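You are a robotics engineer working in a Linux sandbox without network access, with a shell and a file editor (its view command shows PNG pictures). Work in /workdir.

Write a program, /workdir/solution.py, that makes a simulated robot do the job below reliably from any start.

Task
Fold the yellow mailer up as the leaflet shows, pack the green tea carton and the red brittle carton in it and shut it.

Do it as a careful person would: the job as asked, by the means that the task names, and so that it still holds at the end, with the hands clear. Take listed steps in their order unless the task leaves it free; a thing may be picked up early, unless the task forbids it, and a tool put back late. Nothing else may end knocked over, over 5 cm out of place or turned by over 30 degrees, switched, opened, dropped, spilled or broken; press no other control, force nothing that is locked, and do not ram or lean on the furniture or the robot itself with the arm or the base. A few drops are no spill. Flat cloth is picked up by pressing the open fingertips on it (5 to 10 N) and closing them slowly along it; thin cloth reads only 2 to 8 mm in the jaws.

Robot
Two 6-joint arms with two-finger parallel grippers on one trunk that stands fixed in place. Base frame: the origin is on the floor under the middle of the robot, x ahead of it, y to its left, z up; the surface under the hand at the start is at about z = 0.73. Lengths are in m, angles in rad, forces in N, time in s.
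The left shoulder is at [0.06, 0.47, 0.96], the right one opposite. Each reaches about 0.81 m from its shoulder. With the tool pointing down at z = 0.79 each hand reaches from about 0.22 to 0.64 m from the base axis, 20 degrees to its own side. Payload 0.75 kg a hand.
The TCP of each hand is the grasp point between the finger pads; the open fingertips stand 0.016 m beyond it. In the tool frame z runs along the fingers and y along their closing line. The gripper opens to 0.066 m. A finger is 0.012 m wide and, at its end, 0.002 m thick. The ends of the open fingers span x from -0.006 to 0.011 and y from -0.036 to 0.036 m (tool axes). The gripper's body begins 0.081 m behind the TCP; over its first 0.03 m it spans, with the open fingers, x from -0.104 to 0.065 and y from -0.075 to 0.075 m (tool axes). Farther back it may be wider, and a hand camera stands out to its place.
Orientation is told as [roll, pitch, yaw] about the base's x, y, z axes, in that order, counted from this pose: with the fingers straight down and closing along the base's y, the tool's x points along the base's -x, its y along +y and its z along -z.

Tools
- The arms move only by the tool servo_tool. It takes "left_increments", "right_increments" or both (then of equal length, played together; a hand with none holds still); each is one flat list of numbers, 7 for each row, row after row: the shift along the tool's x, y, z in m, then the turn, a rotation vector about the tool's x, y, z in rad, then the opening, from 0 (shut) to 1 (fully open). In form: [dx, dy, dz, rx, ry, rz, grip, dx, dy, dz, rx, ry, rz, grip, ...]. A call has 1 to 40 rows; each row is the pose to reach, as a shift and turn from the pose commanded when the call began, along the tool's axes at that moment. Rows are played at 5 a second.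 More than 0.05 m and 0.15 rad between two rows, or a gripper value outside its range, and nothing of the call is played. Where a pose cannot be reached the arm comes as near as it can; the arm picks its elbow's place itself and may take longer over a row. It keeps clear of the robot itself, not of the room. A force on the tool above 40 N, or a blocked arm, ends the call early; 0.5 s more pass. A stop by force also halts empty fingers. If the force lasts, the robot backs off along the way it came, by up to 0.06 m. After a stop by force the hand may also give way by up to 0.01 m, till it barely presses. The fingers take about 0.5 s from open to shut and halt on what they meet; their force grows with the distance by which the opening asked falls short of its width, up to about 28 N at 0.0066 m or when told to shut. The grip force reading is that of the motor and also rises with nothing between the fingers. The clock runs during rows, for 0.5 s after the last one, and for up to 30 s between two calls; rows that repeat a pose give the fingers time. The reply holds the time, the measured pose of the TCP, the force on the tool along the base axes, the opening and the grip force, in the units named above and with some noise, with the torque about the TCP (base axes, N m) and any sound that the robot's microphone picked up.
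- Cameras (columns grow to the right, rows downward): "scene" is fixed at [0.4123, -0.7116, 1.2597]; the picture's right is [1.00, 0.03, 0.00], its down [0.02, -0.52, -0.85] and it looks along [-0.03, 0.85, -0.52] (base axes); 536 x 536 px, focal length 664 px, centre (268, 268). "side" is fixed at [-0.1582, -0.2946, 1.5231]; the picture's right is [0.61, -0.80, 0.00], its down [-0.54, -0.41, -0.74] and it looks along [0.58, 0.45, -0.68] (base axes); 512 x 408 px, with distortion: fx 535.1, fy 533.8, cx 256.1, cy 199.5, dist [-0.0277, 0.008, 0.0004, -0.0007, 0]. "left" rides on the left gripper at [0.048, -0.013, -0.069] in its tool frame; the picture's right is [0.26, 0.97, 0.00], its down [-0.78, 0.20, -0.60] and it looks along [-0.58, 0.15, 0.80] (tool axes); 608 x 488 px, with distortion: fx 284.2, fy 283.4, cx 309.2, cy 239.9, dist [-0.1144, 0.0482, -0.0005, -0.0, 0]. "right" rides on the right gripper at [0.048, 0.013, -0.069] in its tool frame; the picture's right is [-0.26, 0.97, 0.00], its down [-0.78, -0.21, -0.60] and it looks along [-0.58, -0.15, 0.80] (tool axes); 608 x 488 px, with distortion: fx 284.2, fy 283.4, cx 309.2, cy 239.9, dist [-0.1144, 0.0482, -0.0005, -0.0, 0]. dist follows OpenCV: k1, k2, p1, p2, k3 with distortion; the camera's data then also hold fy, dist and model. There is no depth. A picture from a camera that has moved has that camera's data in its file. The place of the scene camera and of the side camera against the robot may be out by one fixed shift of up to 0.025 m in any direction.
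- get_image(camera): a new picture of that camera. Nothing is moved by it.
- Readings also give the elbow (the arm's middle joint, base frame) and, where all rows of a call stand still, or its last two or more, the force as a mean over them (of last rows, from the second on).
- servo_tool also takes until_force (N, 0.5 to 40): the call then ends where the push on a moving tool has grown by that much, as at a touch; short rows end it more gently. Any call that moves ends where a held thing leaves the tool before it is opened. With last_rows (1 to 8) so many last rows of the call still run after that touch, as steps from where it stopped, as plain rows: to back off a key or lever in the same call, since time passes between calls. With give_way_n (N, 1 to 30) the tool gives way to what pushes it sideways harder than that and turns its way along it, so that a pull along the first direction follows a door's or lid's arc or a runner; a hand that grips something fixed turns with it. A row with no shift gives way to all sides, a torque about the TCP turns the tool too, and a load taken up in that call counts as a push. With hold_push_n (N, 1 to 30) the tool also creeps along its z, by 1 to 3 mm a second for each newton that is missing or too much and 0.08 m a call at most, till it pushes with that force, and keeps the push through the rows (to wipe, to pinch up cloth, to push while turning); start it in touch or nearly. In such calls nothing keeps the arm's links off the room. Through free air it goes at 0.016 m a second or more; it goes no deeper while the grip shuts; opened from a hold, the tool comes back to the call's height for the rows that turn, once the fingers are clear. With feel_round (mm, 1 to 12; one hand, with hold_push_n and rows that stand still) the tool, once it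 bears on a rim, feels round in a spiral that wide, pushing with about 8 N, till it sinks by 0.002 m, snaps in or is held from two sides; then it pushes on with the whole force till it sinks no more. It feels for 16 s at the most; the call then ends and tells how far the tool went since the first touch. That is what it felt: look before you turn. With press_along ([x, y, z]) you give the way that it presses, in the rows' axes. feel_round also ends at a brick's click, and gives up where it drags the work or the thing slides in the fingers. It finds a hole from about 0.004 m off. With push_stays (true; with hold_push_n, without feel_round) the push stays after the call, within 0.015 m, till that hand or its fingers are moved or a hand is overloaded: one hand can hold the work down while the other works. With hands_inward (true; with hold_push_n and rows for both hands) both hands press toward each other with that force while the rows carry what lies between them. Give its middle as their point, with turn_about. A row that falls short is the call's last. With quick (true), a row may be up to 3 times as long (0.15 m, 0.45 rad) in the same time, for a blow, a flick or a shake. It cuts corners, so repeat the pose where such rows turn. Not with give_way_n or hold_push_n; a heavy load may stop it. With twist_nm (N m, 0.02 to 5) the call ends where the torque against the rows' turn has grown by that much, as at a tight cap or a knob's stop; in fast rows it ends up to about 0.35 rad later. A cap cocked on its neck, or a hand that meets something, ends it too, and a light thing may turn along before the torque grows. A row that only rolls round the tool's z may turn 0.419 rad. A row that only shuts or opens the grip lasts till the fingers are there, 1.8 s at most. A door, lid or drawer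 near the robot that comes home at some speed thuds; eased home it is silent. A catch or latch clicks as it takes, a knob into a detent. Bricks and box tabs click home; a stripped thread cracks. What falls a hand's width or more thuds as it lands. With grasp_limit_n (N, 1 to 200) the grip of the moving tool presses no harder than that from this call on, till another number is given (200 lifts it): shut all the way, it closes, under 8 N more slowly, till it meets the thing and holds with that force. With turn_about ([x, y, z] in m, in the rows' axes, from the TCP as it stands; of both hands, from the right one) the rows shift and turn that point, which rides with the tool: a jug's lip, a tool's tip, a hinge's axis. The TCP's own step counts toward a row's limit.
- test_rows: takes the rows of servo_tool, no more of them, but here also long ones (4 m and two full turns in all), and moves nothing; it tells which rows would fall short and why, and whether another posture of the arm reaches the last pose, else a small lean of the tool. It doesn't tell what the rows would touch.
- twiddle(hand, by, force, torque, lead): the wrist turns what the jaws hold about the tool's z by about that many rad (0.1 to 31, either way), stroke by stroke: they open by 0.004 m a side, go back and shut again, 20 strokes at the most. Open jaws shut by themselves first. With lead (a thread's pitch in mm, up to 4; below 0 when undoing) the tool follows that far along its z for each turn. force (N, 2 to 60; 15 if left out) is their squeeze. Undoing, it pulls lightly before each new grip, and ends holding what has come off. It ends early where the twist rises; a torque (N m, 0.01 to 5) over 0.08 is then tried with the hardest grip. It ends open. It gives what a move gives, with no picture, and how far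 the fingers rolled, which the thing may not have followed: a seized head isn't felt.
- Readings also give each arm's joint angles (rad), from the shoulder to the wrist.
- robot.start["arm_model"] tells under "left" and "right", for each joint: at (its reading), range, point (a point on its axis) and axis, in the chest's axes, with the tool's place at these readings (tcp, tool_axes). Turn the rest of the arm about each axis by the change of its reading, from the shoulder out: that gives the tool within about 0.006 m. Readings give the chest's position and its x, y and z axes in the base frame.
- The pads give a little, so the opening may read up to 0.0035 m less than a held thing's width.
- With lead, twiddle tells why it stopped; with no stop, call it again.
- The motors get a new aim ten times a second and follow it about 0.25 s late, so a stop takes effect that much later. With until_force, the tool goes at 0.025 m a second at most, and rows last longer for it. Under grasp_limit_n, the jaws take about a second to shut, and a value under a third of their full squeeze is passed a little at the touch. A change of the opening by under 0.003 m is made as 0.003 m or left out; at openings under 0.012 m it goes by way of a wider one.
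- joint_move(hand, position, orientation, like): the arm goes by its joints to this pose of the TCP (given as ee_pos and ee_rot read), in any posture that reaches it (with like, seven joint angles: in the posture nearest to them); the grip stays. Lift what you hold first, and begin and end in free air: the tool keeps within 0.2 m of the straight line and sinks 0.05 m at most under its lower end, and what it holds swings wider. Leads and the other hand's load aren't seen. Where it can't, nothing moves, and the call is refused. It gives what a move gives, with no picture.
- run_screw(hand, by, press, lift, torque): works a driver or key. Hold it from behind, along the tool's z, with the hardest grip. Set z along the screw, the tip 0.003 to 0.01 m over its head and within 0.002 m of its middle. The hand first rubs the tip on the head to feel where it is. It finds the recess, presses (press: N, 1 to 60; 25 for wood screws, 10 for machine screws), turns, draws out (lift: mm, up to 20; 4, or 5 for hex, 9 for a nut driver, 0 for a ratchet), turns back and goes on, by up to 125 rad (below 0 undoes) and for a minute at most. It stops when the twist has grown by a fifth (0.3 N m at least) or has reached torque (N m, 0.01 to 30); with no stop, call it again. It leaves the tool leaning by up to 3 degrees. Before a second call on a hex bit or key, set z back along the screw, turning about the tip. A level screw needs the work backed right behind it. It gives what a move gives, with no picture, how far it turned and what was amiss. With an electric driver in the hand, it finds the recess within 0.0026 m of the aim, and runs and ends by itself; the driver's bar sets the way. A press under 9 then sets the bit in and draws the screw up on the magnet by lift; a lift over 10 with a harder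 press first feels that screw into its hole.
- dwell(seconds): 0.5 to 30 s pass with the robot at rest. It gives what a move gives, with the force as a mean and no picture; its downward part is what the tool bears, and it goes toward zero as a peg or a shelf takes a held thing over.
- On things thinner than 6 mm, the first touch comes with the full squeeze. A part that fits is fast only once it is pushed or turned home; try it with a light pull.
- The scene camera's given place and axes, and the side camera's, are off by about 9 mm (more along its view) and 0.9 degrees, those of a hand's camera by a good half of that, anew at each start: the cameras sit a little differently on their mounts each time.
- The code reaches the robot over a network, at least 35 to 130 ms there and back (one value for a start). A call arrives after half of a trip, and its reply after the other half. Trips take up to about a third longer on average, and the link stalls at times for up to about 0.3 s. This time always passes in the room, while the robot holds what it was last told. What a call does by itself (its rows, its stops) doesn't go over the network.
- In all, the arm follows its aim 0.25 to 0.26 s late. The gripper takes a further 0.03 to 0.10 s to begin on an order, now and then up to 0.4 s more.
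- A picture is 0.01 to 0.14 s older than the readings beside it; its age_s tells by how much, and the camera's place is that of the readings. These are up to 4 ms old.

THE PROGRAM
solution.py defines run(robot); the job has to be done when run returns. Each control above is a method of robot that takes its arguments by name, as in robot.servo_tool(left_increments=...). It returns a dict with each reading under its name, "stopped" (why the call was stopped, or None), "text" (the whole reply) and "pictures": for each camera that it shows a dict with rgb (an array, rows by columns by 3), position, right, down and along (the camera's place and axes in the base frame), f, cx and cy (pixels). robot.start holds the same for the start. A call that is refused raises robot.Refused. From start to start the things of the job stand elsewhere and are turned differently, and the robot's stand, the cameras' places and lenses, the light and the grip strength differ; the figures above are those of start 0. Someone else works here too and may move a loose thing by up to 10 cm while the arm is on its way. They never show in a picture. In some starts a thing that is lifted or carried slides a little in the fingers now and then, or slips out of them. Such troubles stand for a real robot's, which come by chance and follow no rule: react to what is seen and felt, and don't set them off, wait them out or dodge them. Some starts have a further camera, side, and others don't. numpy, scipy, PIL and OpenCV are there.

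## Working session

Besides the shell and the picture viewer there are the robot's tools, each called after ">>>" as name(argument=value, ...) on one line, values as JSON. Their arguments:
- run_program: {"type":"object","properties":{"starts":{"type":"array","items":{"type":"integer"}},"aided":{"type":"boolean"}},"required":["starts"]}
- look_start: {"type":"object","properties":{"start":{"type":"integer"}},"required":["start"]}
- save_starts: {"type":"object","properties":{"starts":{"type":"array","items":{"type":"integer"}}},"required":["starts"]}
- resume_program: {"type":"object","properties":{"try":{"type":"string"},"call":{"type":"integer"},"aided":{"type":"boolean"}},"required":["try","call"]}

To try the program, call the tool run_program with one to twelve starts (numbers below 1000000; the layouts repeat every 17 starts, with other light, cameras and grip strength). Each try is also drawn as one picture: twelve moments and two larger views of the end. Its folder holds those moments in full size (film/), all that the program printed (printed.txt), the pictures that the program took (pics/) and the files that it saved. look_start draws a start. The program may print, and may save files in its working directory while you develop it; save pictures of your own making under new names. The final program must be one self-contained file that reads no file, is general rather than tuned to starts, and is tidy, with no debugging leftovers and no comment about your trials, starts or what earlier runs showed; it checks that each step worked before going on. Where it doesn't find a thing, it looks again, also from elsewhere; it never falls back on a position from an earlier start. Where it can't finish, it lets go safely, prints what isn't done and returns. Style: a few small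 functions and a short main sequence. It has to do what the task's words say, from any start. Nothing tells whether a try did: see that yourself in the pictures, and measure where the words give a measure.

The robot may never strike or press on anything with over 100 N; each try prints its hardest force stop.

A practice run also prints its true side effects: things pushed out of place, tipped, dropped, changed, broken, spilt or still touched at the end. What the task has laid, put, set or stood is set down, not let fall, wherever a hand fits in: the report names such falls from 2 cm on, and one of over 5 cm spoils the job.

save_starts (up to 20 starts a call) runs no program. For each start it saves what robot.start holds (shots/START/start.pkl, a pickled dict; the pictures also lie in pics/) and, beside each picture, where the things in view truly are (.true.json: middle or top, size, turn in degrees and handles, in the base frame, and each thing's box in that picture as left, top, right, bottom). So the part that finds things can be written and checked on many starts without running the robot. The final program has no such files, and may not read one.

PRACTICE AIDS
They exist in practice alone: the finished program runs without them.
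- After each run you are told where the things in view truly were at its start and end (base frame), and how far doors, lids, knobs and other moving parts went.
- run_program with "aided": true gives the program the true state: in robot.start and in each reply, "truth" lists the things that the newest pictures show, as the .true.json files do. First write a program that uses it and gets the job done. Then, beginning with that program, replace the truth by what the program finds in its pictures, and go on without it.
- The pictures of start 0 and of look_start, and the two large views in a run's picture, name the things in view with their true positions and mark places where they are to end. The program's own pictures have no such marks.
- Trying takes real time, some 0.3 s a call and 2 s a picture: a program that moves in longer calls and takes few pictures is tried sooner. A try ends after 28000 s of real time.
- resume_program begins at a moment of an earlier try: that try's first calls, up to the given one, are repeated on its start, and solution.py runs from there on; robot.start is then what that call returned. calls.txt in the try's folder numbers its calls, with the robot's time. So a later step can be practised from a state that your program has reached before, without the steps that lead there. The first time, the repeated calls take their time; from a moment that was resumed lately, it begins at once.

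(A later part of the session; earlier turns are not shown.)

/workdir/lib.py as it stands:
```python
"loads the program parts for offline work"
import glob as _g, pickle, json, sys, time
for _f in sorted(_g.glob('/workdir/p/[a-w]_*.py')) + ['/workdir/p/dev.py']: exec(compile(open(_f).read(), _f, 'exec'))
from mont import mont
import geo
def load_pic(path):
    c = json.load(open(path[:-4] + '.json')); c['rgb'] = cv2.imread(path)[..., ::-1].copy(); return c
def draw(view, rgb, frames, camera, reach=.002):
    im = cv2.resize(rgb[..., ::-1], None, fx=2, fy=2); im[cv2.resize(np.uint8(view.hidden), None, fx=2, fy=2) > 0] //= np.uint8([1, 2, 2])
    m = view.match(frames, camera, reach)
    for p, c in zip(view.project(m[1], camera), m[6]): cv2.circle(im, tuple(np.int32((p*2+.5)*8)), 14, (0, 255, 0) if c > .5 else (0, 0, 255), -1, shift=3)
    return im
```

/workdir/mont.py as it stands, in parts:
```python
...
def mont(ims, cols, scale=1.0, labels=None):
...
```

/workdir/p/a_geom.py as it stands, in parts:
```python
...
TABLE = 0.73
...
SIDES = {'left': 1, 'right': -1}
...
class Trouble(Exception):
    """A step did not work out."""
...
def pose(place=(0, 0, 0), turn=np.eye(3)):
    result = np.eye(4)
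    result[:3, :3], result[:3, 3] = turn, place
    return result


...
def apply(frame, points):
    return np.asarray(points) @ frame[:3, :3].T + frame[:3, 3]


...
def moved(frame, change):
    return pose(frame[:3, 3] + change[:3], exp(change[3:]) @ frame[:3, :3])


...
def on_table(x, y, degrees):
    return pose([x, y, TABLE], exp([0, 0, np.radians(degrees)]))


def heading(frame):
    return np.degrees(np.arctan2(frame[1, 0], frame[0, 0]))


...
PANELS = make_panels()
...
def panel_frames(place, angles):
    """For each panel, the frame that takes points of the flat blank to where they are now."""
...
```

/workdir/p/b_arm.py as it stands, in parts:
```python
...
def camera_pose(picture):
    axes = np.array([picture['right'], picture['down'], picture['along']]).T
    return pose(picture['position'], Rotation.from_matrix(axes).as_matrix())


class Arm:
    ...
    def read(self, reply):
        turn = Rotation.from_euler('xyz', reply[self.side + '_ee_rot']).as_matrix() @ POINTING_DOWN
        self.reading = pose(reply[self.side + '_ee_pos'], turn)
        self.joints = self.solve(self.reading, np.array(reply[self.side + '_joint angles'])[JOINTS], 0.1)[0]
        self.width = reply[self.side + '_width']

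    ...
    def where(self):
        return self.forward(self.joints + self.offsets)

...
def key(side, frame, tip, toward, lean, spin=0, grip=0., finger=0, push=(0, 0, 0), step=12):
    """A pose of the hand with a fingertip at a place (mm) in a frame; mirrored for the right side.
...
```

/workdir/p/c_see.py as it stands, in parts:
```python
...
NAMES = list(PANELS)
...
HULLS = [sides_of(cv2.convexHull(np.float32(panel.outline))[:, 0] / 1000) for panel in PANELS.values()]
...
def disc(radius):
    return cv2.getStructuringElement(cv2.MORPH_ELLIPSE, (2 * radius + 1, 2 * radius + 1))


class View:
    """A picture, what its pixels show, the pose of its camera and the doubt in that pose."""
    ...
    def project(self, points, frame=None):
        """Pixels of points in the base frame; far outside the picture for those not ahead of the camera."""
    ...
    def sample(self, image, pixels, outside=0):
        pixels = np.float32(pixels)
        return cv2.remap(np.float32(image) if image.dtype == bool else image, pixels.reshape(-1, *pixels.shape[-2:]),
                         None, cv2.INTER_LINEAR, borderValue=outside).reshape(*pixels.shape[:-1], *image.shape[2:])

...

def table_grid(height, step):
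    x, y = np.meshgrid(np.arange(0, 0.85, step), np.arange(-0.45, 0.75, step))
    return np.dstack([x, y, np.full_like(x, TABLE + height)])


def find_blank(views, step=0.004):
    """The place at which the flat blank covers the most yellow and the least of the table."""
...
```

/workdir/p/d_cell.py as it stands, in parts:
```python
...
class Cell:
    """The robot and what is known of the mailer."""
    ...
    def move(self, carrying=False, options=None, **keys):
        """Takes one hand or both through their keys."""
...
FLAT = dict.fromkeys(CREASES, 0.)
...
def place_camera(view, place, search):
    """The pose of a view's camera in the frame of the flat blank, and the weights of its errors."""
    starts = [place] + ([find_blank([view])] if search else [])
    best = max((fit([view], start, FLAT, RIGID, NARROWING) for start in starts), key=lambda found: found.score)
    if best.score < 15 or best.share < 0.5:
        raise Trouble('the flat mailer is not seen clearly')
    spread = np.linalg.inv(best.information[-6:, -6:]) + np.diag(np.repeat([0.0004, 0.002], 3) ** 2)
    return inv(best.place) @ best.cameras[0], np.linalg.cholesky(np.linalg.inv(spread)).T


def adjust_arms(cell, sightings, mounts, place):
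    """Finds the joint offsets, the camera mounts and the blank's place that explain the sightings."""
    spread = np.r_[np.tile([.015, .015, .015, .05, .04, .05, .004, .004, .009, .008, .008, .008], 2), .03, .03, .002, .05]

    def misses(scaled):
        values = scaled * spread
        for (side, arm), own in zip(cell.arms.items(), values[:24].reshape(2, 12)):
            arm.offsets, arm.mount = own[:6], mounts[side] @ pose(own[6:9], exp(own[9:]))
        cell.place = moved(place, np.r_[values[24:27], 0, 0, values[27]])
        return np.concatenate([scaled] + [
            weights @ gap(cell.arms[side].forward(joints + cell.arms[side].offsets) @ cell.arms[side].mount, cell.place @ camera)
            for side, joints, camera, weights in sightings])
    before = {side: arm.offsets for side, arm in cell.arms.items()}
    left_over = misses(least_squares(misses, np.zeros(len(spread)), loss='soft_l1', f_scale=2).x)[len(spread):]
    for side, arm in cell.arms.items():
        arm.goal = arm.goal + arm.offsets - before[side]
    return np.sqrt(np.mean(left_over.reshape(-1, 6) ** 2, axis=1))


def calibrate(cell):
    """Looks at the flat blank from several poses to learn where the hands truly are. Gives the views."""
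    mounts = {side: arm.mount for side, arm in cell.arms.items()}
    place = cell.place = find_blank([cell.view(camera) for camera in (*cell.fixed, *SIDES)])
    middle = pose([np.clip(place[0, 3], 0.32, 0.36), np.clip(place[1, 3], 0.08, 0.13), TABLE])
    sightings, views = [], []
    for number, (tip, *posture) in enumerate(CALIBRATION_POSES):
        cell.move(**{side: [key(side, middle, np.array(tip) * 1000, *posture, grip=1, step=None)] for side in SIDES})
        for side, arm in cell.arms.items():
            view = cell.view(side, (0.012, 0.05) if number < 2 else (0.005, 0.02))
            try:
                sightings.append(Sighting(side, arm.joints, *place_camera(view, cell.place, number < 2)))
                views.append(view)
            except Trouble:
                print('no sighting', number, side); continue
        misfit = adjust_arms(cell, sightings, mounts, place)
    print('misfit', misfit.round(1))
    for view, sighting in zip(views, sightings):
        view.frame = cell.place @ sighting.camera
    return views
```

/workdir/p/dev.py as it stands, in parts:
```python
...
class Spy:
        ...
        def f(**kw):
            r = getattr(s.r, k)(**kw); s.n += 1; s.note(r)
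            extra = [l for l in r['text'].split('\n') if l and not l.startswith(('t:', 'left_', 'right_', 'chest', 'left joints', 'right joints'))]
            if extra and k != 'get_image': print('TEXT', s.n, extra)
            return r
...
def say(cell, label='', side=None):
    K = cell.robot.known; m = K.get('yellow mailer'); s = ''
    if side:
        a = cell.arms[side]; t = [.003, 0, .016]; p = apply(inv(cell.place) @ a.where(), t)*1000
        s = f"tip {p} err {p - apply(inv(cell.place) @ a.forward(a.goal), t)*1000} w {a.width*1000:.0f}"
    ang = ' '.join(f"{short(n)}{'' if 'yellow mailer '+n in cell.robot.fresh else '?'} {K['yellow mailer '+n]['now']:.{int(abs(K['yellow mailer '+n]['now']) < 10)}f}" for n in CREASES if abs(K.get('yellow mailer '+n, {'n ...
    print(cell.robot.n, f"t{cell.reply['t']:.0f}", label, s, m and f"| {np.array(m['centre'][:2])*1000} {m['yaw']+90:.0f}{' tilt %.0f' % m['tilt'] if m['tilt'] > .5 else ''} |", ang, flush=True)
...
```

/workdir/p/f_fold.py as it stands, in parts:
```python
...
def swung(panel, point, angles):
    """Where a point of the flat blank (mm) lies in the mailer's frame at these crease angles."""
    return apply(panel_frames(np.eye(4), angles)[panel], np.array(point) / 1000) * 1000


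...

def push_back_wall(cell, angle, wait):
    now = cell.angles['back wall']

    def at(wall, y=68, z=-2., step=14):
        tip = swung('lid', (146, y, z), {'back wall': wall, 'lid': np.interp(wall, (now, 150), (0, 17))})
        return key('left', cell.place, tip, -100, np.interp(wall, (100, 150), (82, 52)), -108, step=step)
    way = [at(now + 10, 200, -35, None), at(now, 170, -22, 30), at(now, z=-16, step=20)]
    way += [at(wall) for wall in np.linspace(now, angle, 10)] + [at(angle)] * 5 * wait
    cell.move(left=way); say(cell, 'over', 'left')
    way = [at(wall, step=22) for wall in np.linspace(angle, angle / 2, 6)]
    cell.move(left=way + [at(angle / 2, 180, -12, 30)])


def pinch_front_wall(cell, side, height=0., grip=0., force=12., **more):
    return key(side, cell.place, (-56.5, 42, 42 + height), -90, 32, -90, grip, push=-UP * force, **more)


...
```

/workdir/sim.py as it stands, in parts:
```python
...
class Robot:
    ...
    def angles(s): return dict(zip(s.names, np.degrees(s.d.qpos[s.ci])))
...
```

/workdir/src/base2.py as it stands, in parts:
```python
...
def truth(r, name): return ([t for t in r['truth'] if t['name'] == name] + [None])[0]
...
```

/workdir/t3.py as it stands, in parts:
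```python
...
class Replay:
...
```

View /workdir/v/a.png

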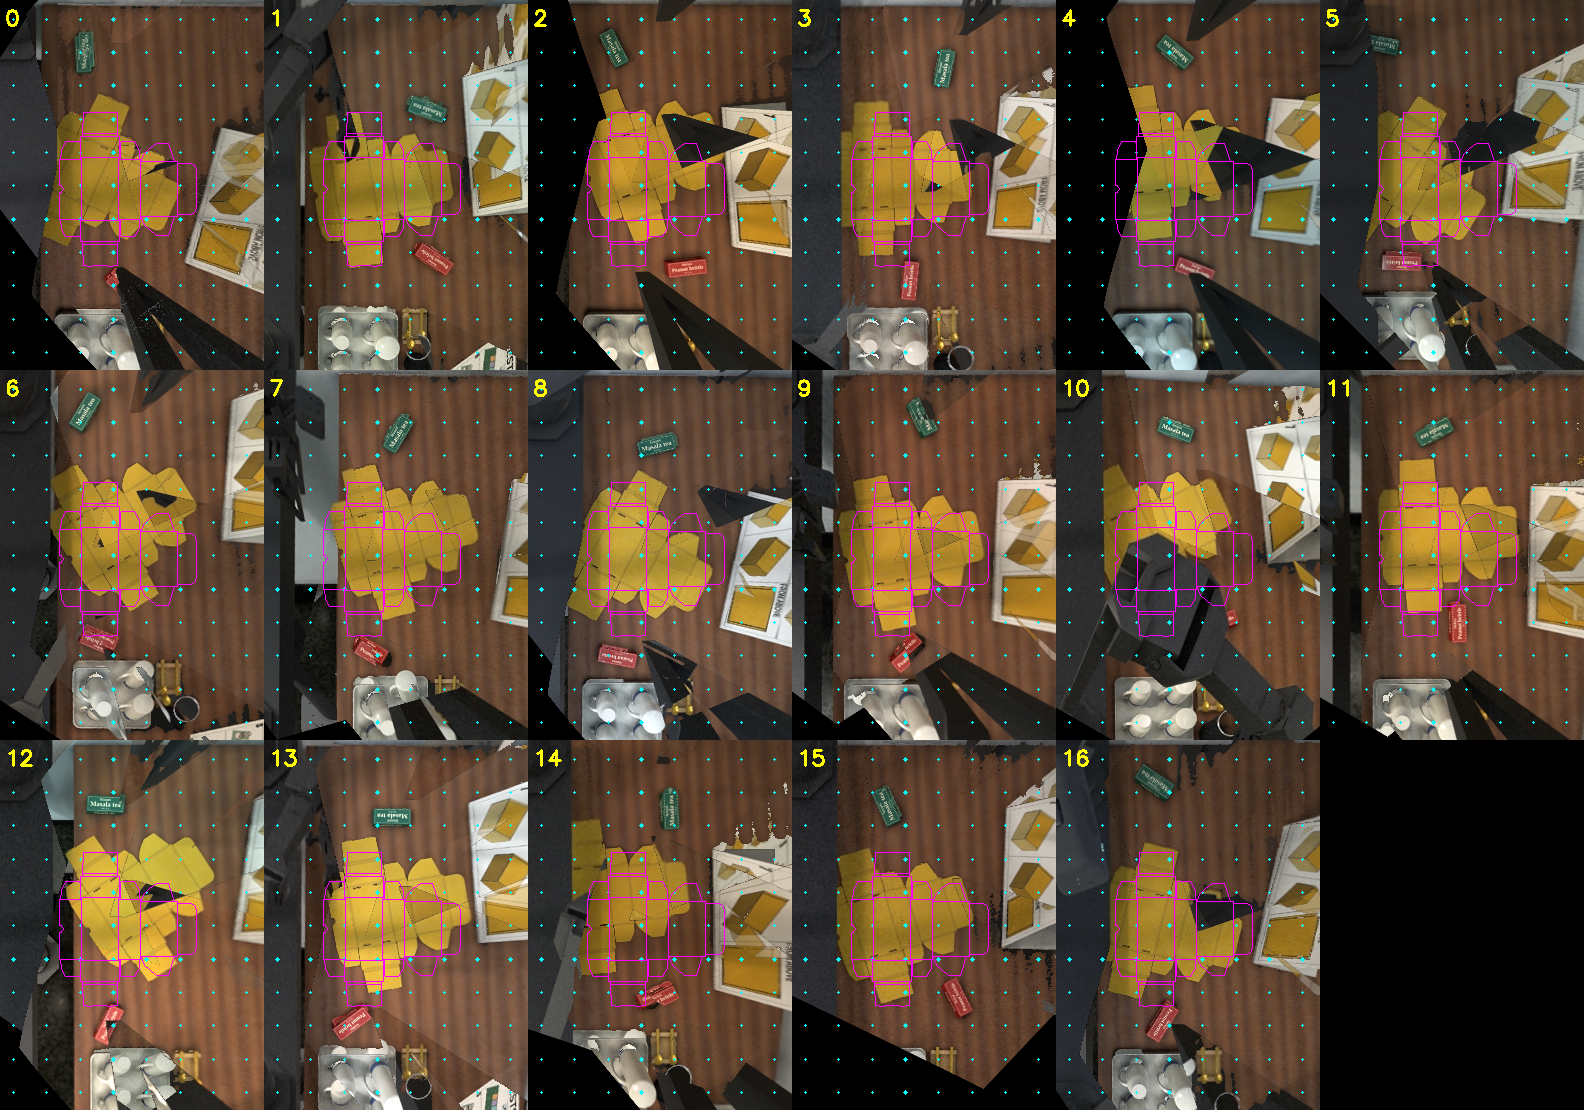

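```bash
cd /workdir
python3 - <<'E'
s=open('p/c_see.py').read()
a=s.index('def table_grid')
s=s[:a]+'''def seek(views, angles):
    """The place on the table at which the mailer, folded as it is, covers the most yellow."""
    lattice = np.mgrid[-117:290:18, -225:226:18].reshape(2, -1).T
    points = []
    for name, frame in panel_frames(np.eye(4), angles).items():
        starts, _, normals = HULLS[NAMES.index(name)]
        inside = (lattice / 1000 @ normals.T < np.sum(starts * normals, axis=1)).all(axis=1)
        points += list(apply(frame, np.pad(lattice[inside] / 1000, ((0, 0), (0, 1)))))
    votes = [np.float32(2 * view.yellow - 1) * ~view.hidden for view in views]
    best = (0, 0.36, 0.14, 0)
    for shifts, turns in ((np.linspace(-0.18, 0.18, 19), np.arange(-90, 91, 10)), (np.linspace(-0.02, 0.02, 9), np.arange(-10, 11, 2))):
        spots = np.array([(best[1] + x, best[2] + y, 0) for x in shifts for y in shifts])
        found = []
        for degrees in best[3] + turns:
            spread = spots[:, None] + apply(on_table(0, 0, degrees), points)
            cover = sum(view.sample(vote, view.project(spread)).mean(axis=1) for view, vote in zip(views, votes))
            found.append((cover.max(), *spots[cover.argmax(), :2], degrees))
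        best = max(found)
    if best[0] < 0.1:
        raise Trouble('the mailer is not in sight')
    return on_table(*best[1:])


# ---------------------------------------------------------------- seeing the table and the cartons

GRID_STEP = 0.003
GRID = np.mgrid[0.1:0.85:GRID_STEP, -0.35:0.75:GRID_STEP].transpose(1, 2, 0)
Carton = namedtuple('Carton', 'name side size')
CARTONS = (Carton('red brittle carton', 'right', np.array([0.110, 0.042, 0.017])),
           Carton('green tea carton', 'left', np.array([0.105, 0.044, 0.019])))


def from_above(view, mask, height=0.):
    """A mask of the picture, laid out over the grid at a height above the table."""
    return view.sample(mask, view.project(np.dstack([GRID, np.full(GRID.shape[:2], TABLE + height)]))) > 0.5


def carton_mask(view, carton):
    if carton.name.startswith('red'):
        mask = view.red - 2 * view.green + view.blue > 0.24
    else:
        mask = (view.green - view.red > 0.13) & (view.green > view.blue - 0.02)
    return cv2.morphologyEx(np.uint8(mask), cv2.MORPH_OPEN, disc(1))


def free_table(views, place):
    """The grid's cells that some view shows as bare table, or as covered by a carton or the blank alone."""
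    free = np.zeros(GRID.shape[:2], np.uint8)
    for view in views:
        wood = ~view.hidden & ~view.yellow & (view.red - view.blue > 0.11) & (view.red - view.green > 0.04)
        free |= from_above(view, wood | (carton_mask(view, CARTONS[0]) | carton_mask(view, CARTONS[1])).astype(bool))
    for panel in PANELS.values():
        corners = apply(place, np.pad(np.array(panel.outline) / 1000, ((0, 0), (0, 1))))[:, :2]
        cv2.fillPoly(free, [np.int32((corners - GRID[0, 0]) / GRID_STEP)[:, ::-1]], 1)
    return cv2.morphologyEx(free, cv2.MORPH_CLOSE, disc(2))


def carton_corners(carton, place):
    return apply(place, np.mgrid[-0.5:1, -0.5:1, 0:2].reshape(3, -1).T * carton.size)


def fit_carton(view, carton, mask, place):
    """Fits the carton's silhouette to the patch of its colour. Gives the mean miss (m) and the place."""
    corners = view.project(carton_corners(carton, place))
    near = cv2.fillConvexPoly(np.zeros_like(mask), cv2.convexHull(np.int32(corners)), 1)
    count, labels = cv2.connectedComponents(mask)
    pixels = np.argwhere(np.isin(labels, np.unique(labels[(near & mask) > 0])))[:, ::-1]
    if len(pixels) < 40:
        return np.inf, place
    ways = np.array([(np.cos(turn), np.sin(turn)) for turn in np.linspace(0, 2 * np.pi, 48, endpoint=False)])
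    outermost = pixels[(pixels @ ways.T).argmax(axis=0)]
    cut_off = view.sample(view.hidden, outermost + 3 * ways, 1) > 0.5
    scale = view.focal[0] / np.linalg.norm(place[:3, 3] - view.frame[:3, 3])

    def misses(change):
        model = view.project(carton_corners(carton, moved(place, np.r_[change[:2], 0, 0, 0, change[2]])))
        miss = (np.sum(outermost * ways, axis=1) + 0.5 - (model @ ways.T).max(axis=0)) / scale
        return np.where(cut_off, miss.clip(0), miss)
    change = least_squares(misses, np.zeros(3), x_scale=(1, 1, 20), loss='soft_l1', f_scale=0.001).x
    miss = np.abs(misses(change)).mean() + 0.006 * cut_off.mean() + 0.7 / scale
    return miss, moved(place, np.r_[change[:2], 0, 0, 0, change[2]])


def find_carton(views, carton, height=0.):
    """The carton's place (the middle of its underside) if it lies flat at this height, else None."""
    found = [(0.008, None)]
    for view in views:
        mask = carton_mask(view, carton)
        plan = cv2.morphologyEx(np.uint8(from_above(view, mask > 0, height + carton.size[2] / 2)), cv2.MORPH_CLOSE, disc(3))
        for contour in cv2.findContours(plan, cv2.RETR_EXTERNAL, cv2.CHAIN_APPROX_SIMPLE)[0]:
            middle, (width, length), degrees = cv2.minAreaRect(contour[..., ::-1].copy())
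            if 0.06 < max(width, length) * GRID_STEP < 0.17 and 0.025 < min(width, length) * GRID_STEP < 0.1:
                start = on_table(*GRID[0, 0] + np.array(middle) * GRID_STEP, degrees + 90 * (length > width))
                found.append(fit_carton(view, carton, mask, pose((0, 0, height)) @ start))
    return min(found, key=lambda candidate: candidate[0])[1]
'''
open('p/c_see.py','w').write(s)
s=open('p/d_cell.py').read()
s=s.replace("find_blank([view])","seek([view], FLAT)").replace("find_blank([cell.view(camera) for camera in (*cell.fixed, *SIDES)])","seek([cell.view(camera) for camera in (*cell.fixed, *SIDES)], FLAT)")
s=s.replace(".03, .03, .002, .05]",".03, .03, .05]").replace("np.r_[values[24:27], 0, 0, values[27]]","np.r_[values[24:26], 0, 0, 0, values[26]]")
open('p/d_cell.py','w').write(s)
E
cat > t4.py <<'E'
from t3 import *
ims=[]
for n in range(17):
    st=geo.start(n); th=geo.truth(n); m=th['yellow mailer']; t=time.time()
    V=[View(p,camera_pose(p),(.012,.02)) for c,p in st['pictures'].items()]; P=seek(V,FLAT); o=[np.r_[(P[:2,3]-m['centre'][:2])*1000, heading(P)-m['yaw']-90].round()]
    if n in (0,2,5,6,12,14):
        r = Replay(f'029_start{n}', n); cell = Cell(r); V = calibrate(cell); o.append(((cell.place[:2,3]-m['centre'][:2])*1000).round(1)); f=free_table(V,cell.place); ims.append(np.dstack([f.T[::-1]*200]*3))
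    for c in CARTONS:
        P=find_carton(V,c); o.append(None if P is None else np.r_[(P[:2,3]-th[c.name]['centre'][:2])*1000, (heading(P)-th[c.name]['yaw']+90)%180-90].round(1))
    print(n,*o,round(time.time()-t))
cv2.imwrite('v/a.png',mont(ims,6,.8,['']*6))
E
python3 t4.py
```

```text
misfit [0.8 0.6 0.4 0.3 0.8 0.1 0.7 0.5 0.7 0.3 0.5 0.4]
0 [23. 26. -2.] [ 1.4 -2.9] [ 3.1 -2.8 -0.8] [-11.2  46.    7.5] 9
1 [-5. 17. -1.] [ 4.1  4.3 -8.2] [  5.4 -10.   -0.6] 1
misfit [0.7 0.3 0.4 0.3 0.2 0.4 0.3 0.2 0.2 0.4 0.1 0.3]
2 [-12.  14.   3.] [ 0.2 -0.1] [ 0.5 -0.1 -1. ] [  2.3  70.1 -16.9] 8
3 [-13.   8.   0.] [-16.   23.7  -0.6] [-12.4  -4.8   1. ] 1
4 [17. 50. -1.] [26.6 43.2  0.9] [ 21.3  88.1 -14.4] 1
misfit [0.4 0.3 0.8 0.5 0.3 0.4 0.7 0.5 0.4 0.4 0.9 0.3]
5 [ 6. 25.  0.] [1.  0.1] [ -7.5  21.5 -16.5] [-7.4  2.6 10.1] 8
misfit [1.2 1.  0.5 0.9 0.7 0.6 1.5 0.8 0.3 0.7 0.5 0.4]
6 [-18.  25.   0.] [0.9 2.7] [  4.9   7.5 -17.6] [-42.7  18.6  55. ] 8
7 [ 8. 23.  1.] [23.2 26.   0.5] [17.6  5.4 -5.1] 1
8 [ -5. -11.   2.] [-11.3  -5.8  -1. ] [-11.7 -13.2  10.9] 1
9 [-11.  -4.  -1.] [ -9.2 -11.5  -0.8] [-27.6 -39.6 -11.4] 1
10 [  4. -18.  -1.] [  5.9 -17.5   3.6] [-13.8 -30.5   3.7] 1
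11 [15. 15. -1.] [15.1 10.4 -1.1] None 1
misfit [0.6 0.4 0.6 0.5 0.5 0.4 1.1 0.6 0.6 0.5 0.4 0.3]
12 [-1.  8. -1.] [-0.8  7. ] [5.1 5.8 0.6] [5.6 7.3 3.5] 9
13 [-1.  6. -2.] [-9.3  3.8 -0.8] [-1.6 32.6 -0.7] 1
misfit [0.5 0.8 0.8 0.6 0.5 0.4 0.5 0.4 0.4 0.5 0.4 0.3]
14 [-7. 34. -2.] [ 3.9 -0.2] [4.4 1.4 0.5] [ 4.   2.7 -3.6] 9
15 [ 3. 16.  1.] [11.4 21.8 -1.7] [-8.5 13.1 -1.8] 1
16 [21.  9.  0.] [29.8 -5.8 -0.9] [19.  31.7 -4.2] 1
```

```bash
cd /workdir && python3 - <<'E'
s=open('p/f_fold.py').read()
a=s.index('def push_back_wall'); b=s.index('def pinch_front_wall')
s=s[:a]+'''def push_back_wall(cell, angle, wait):
    now = cell.angles['back wall']

    def at(wall, y=68, z=-2., step=14):
        tip = swung('back wall', (np.interp(wall, (90, 125), (140, 110)), y, z), {'back wall': wall})
        return key('left', cell.place, tip, -103, np.interp(wall, (100, 160), (82, 48)), -108, step=step)
    way = [at(now + 10, 200, -35, None), at(now, 170, -22, 30), at(now, z=-16, step=20)]
    way += [at(wall) for wall in np.linspace(now, angle, 12)] + [at(angle)] * 5 * wait
    cell.move(left=way); say(cell, 'over', 'left')
    way = [at(wall, step=22) for wall in np.linspace(angle, angle / 2, 6)]
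    cell.move(left=way + [at(angle / 2, 180, -12, 30)])


'''+s[b:]
open('p/f_fold.py','w').write(s)
E
time python3 rep.py p/x6.py "
sim.cardmu=0.5; setup(place=(.367,.12,0),FW=98,BW=56,LLW=19,LFE=-8,RFE=-8)
cell.move(right=press(cell, 'right', 5, 175, -90, 45, -90, 1)); cell.move(left=[key('left', cell.place, (20, 200, 130), -90, 40, -140, step=None)]); r.film(.8)
push_back_wall(cell, 172, 2); look(cell); sheet.update(k=12,views=[(-90,5),(150,35)],span=.22,n=220)"
```

```text
4 t21 over tip [12.4 63.7 28.3] err [ 8.4 -4.3 16.3] w -2 | [361.3 126. ] 3 | FW 98 BW 150 lid -6.3 LFE -8.3 LBE -9.0 LLW 11 RFE -8.0 RBE -8.0 RWT -1.6 RIW 1.6
8 t24 look  | [351.1 127.7] 6 | FW 98 BW 86 lid 0.7 LFE -8.0 LBE 1.2 LLW 18 RFE -8.0 RBE -1.1 RWT -2.0 RIW 2.4
   HITS {'right inner wall/right finger1': 17.3, 'right inner wall/right finger-1': 18.1, 'left lid wing/left finger-1': 2.2, 'lid/left finger-1': 3.0, 'back wall/left finger-1': 21.4, 'back wall/left finger1': 15.4, 'left back ear/left finger-1': 1.6}
real	0m5.605s
user	0m5.698s
sys	0m0.052s
```

```bash
cd /workdir && ls && wc -l p/*.py
```

```text
__pycache__
an1.py
an2.py
an3.py
an4.py
an5.py
an6.py
an7.py
an8.py
clear.py
fits.pkl
flat.py
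geo.py
last
lib.py
mk
mkp
mont.py
p
pics
rep.py
runs
shots
sim.py
solution.py
src
start0
t1.py
t2.py
t3.py
t4.py
v
  123 p/a_geom.py
  140 p/b_arm.py
  283 p/c_see.py
  102 p/d_cell.py
   50 p/dev.py
  188 p/f_fold.py
   24 p/x1.py
   17 p/x2.py
   22 p/x3.py
   31 p/x4.py
   20 p/x5.py
   36 p/x6.py
   32 p/x7.py
    7 p/x8.py
 1075 total
```

```bash
cd /workdir && cat p/a_geom.py p/b_arm.py
```

```text
"""Folds the yellow mailer, packs the two cartons in it and shuts it.

The mailer's frame has its origin under the middle of the floor panel, x toward the lid and y to
the left. Places on the mailer are given in mm and degrees for its left half and mirrored for the right.
"""
import re
from collections import namedtuple

import cv2
import numpy as np
from scipy.optimize import least_squares
from scipy.spatial.transform import Rotation

TABLE = 0.73
BOARD = 2.6
OPENING = 0.066
SIDES = {'left': 1, 'right': -1}
OTHER = {'left': 'right', 'right': 'left'}


class Trouble(Exception):
    """A step did not work out."""


# ---------------------------------------------------------------- geometry

def exp(vector):
    return cv2.Rodrigues(np.asarray(vector, float))[0]


def log(matrix):
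    return Rotation.from_matrix(matrix).as_rotvec()


def pose(place=(0, 0, 0), turn=np.eye(3)):
    result = np.eye(4)
    result[:3, :3], result[:3, 3] = turn, place
    return result


def inv(frame):
    return pose(-frame[:3, :3].T @ frame[:3, 3], frame[:3, :3].T)


def apply(frame, points):
    return np.asarray(points) @ frame[:3, :3].T + frame[:3, 3]


def gap(a, b):
    """Shift and turn that lead from pose b to pose a."""
    return np.r_[a[:3, 3] - b[:3, 3], log(a[:3, :3] @ b[:3, :3].T)]


def moved(frame, change):
    return pose(frame[:3, 3] + change[:3], exp(change[3:]) @ frame[:3, :3])


def unit(vectors):
    return vectors / (np.linalg.norm(vectors, axis=-1, keepdims=True) + 1e-12)


def about(axis, degrees, point=(0, 0, 0)):
    """The turn about an axis through a point (mm)."""
    turn, point = exp(np.radians(degrees) * np.asarray(axis)), np.asarray(point) / 1000
    return pose(point - turn @ point, turn)


def on_table(x, y, degrees):
    return pose([x, y, TABLE], exp([0, 0, np.radians(degrees)]))


def heading(frame):
    return np.degrees(np.arctan2(frame[1, 0], frame[0, 0]))


# ---------------------------------------------------------------- the mailer

Panel = namedtuple('Panel', 'parent hinge axis outline')


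def both_halves(half):
    return half + [(x, -y) for x, y in reversed(half)]


def make_panels():
    panels = {
        'floor': Panel(None, None, None, both_halves([(-56.5, 93.2), (56.5, 93.2)])),
        'front wall': Panel('floor', (-56.5, 0), (0, 1, 0), both_halves(
            [(-110.5, 0.1), (-112, 5.3), (-115.8, 9.1), (-121, 10.5), (-121, 90), (-56.5, 90)])),
        'back wall': Panel('floor', (56.5, 0), (0, -1, 0), both_halves([(56.5, 90), (121.5, 90)])),
        'lid': Panel('back wall', (121.5, 0), (0, -1, 0), both_halves([(121.5, 82), (231.4, 82)])),
        'tuck flap': Panel('lid', (231.4, 0), (0, -1, 0), both_halves(
            [(231.4, 77.5), (269, 77.5), (279.5, 74.7), (287.2, 67), (290, 56.5)]))}
    ear = [(60, 90), (60, 138), (63, 142), (104, 142), (117, 117), (119, 90)]
    inner = [(-53.8, 165), (-51, 228.4), (-40, 228.4), (-38.5, 231), (-21, 231), (-19.5, 228.4)]
    inner += [(-x, y) for x, y in reversed(inner)]
    for side, sign in SIDES.items():
        for name, parent, outline in (
                ('front ear', 'front wall', [(-x, y) for x, y in reversed(ear)]),
                ('back ear', 'back wall', ear),
                ('outer wall', 'floor', [(-57.5, 93.2), (-57.5, 158.3), (57.5, 158.3), (57.5, 93.2)]),
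                ('wall top', side + ' outer wall', [(-53.8, 158.3), (-53.8, 165), (53.8, 165), (53.8, 158.3)]),
                ('inner wall', side + ' wall top', inner),
                ('lid wing', 'lid', [(124.6, 82), (127.5, 95), (134.6, 108), (147.8, 122), (170, 138),
                                     (205, 138), (224, 82)])):
            outline = [(x, sign * y) for x, y in outline][::sign]
            panels[f'{side} {name}'] = Panel(parent, (0, outline[0][1]), (sign, 0, 0), outline)
    return panels


PANELS = make_panels()
CREASES = list(PANELS)[1:]


def panel_frames(place, angles):
    """For each panel, the frame that takes points of the flat blank to where they are now."""
    frames = {'floor': place}
    for name in CREASES:
        parent, hinge, axis, _ = PANELS[name]
        frames[name] = frames[parent] @ about(axis, angles.get(name, 0), (*hinge, BOARD / 2))
    return frames


# ---------------------------------------------------------------- the arms

JOINTS = [0, 1, 3, 4, 5, 6]
STIFFNESS = np.array([100, 265, 227, 40, 80, 20.])
PLAY = np.array([.006, .011, .007, .003, .002, .004])
SAG = np.array([0, -.007, .002, 0, 0, 0])
POINTING_DOWN = np.diag([-1., 1., -1.])

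Key = namedtuple('Key', 'pose grip push step')


def camera_pose(picture):
    axes = np.array([picture['right'], picture['down'], picture['along']]).T
    return pose(picture['position'], Rotation.from_matrix(axes).as_matrix())


class Arm:
    """One arm's kinematics, its calibration and what it was last told."""

    def __init__(self, start, side):
        model, chest = start['arm_model'][side], np.array(start['chest position'])
        self.side = side
        self.home = np.array(model['at'])[JOINTS]
        self.limits = np.array(model['range'])[JOINTS].T + [[0.02], [-0.02]]
        self.points = np.array(model['point'])[JOINTS] + chest
        self.axes = unit(np.array(model['axis'])[JOINTS])
        self.tool = pose(model['tcp'] + chest, Rotation.from_matrix(np.array(model['tool_axes']).T).as_matrix())
        self.offsets = np.zeros(6)
        self.grip = min(1., start[side + '_width'] / OPENING)
        self.read(start)
        self.restart()
        self.mount = inv(self.reading) @ camera_pose(start['pictures'][side])

    def read(self, reply):
        turn = Rotation.from_euler('xyz', reply[self.side + '_ee_rot']).as_matrix() @ POINTING_DOWN
        self.reading = pose(reply[self.side + '_ee_pos'], turn)
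        self.joints = self.solve(self.reading, np.array(reply[self.side + '_joint angles'])[JOINTS], 0.1)[0]
        self.width = reply[self.side + '_width']

    def restart(self):
        """Takes the measured pose as the commanded one."""
        self.command, self.goal = self.reading, self.joints + self.offsets
        self.lead, self.push = np.zeros(6), np.zeros(3)

    def chain(self, joints):
        """The tool's pose and the Jacobian."""
        frame, points, axes = np.eye(4), [], []
        for point, axis, angle in zip(self.points, self.axes, joints - self.home):
            points.append(apply(frame, point))
            axes.append(frame[:3, :3] @ axis)
            turn = exp(axis * angle)
            frame = frame @ pose(point - turn @ point, turn)
        frame = frame @ self.tool
        return frame, np.r_[np.cross(axes, frame[:3, 3] - points).T, np.transpose(axes)]

    def forward(self, joints):
        return self.chain(joints)[0]

    def solve(self, target, joints, slack=0.):
        """The joints for a pose, near the given ones, and whether they reach it."""
        for _ in range(50):
            frame, jacobian = self.chain(joints)
            miss = gap(target, frame)
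            if np.abs(miss).max() < 1e-5:
                return joints, True
            change = np.linalg.solve(jacobian.T @ jacobian + 1e-5 * np.eye(6), jacobian.T @ miss)
            joints = joints + change * min(1, 0.3 / np.abs(change).max())
            joints = np.clip(joints, self.limits[0] - slack, self.limits[1] + slack)
        return joints, False

    def posture(self, target):
        """Joints for a pose with the wrist bent down, whatever the present ones are."""
        for roll in (0, 2, -2):
            joints, reached = self.solve(target, np.array([0.9, 0.5, 1.2, 0, 1.2, roll]))
            if reached and abs(joints[3]) < 2.2:
                return joints
        raise Trouble(f'the {self.side} hand cannot reach {target[:3, 3].round(3)}')

    def where(self):
        return self.forward(self.joints + self.offsets)

    def route(self, keys):
        """Rows (joints, grip, push) through the keys: straight, or by the joints for a key with no step."""
        rows, joints, grip, push = [], self.goal, self.grip, self.push
        for key in keys:
            begin = self.forward(joints)
            if key.step is None:
                way = [joints, self.posture(key.pose)]
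            else:
                way, change = [joints], gap(key.pose, begin)
                sizes = np.linalg.norm([change[:3] / key.step, change[3:] / 0.12, (key.push - push) / 8], axis=1)
                count = max(1, int(np.ceil(sizes.max())))
                for part in np.outer(np.arange(1, count + 1) / count, change):
                    reached, found = self.solve(moved(begin, part), way[-1])
                    if not found:
                        raise Trouble(f'the {self.side} hand cannot reach {key.pose[:3, 3].round(3)}')
                    way.append(reached)
            way = [row for a, b in zip(way, way[1:]) for row in self.between(a, b)]
            for part, row in zip(np.arange(1, len(way) + 1) / len(way), way):
                rows.append((row, grip + part * (key.grip - grip), push + part * (key.push - push)))
            joints, grip, push = rows[-1]
        return rows

    def between(self, a, b):
        """Evenly spaced joints from a to b, close enough for the rows' limits."""
        for count in range(max(1, int(np.abs(b - a).max() / 0.2)), 200):
            way = np.linspace(a, b, count + 1)
            poses = [self.forward(joints) for joints in way]
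            steps = np.array([gap(p, q) for p, q in zip(poses, poses[1:])])
            if np.linalg.norm(steps[:, :3], axis=1).max() < 0.038 and np.linalg.norm(steps[:, 3:], axis=1).max() < 0.125:
                break
        return list(way[1:])

    def rejoin(self, rows):
        return [(joints, *rows[0][1:]) for joints in self.between(self.goal, rows[0][0])] + rows[1:]

    def increments(self, rows):
        """The rows as servo_tool takes them, led on for the joints' friction, their sag and the push."""
        numbers, origin = [], inv(self.command)
        for joints, self.grip, self.push in rows:
            self.lead = np.clip(self.lead + 3 * (joints - self.goal), -PLAY, PLAY)
            self.goal = joints
            strain = self.chain(joints)[1][:3].T @ self.push / STIFFNESS
            self.command = self.forward(joints - self.offsets + self.lead + SAG + strain)
            step = origin @ self.command
            numbers += [*step[:3, 3], *log(step[:3, :3]), np.clip(self.grip, 0, 1)]
        return [float(number) for number in numbers]


def key(side, frame, tip, toward, lean, spin=0, grip=0., finger=0, push=(0, 0, 0), step=12):
    """A pose of the hand with a fingertip at a place (mm) in a frame; mirrored for the right side.

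    The fingers point down, leaning toward an azimuth. With spin 0 or 180 the jaws lie in the plane of
    the lean, and finger is 1 for the lower tip, -1 for the upper one and 0 for the middle between them.
    """
    mirror = np.diag([1, SIDES[side], 1])
    turn = (about((0, 0, 1), toward - 90) @ about((1, 0, 0), lean))[:3, :3] @ POINTING_DOWN @ exp([0, 0, np.radians(spin)])
    point = np.array([0.003, -finger * np.cos(np.radians(spin)) * (grip * OPENING / 2 + 0.0005), 0.016])
    local = pose(mirror @ (np.array(tip) / 1000 - turn @ point), mirror @ turn @ mirror)
    return Key(frame @ local, grip, frame[:3, :3] @ mirror @ push, step and step / 1000)
```

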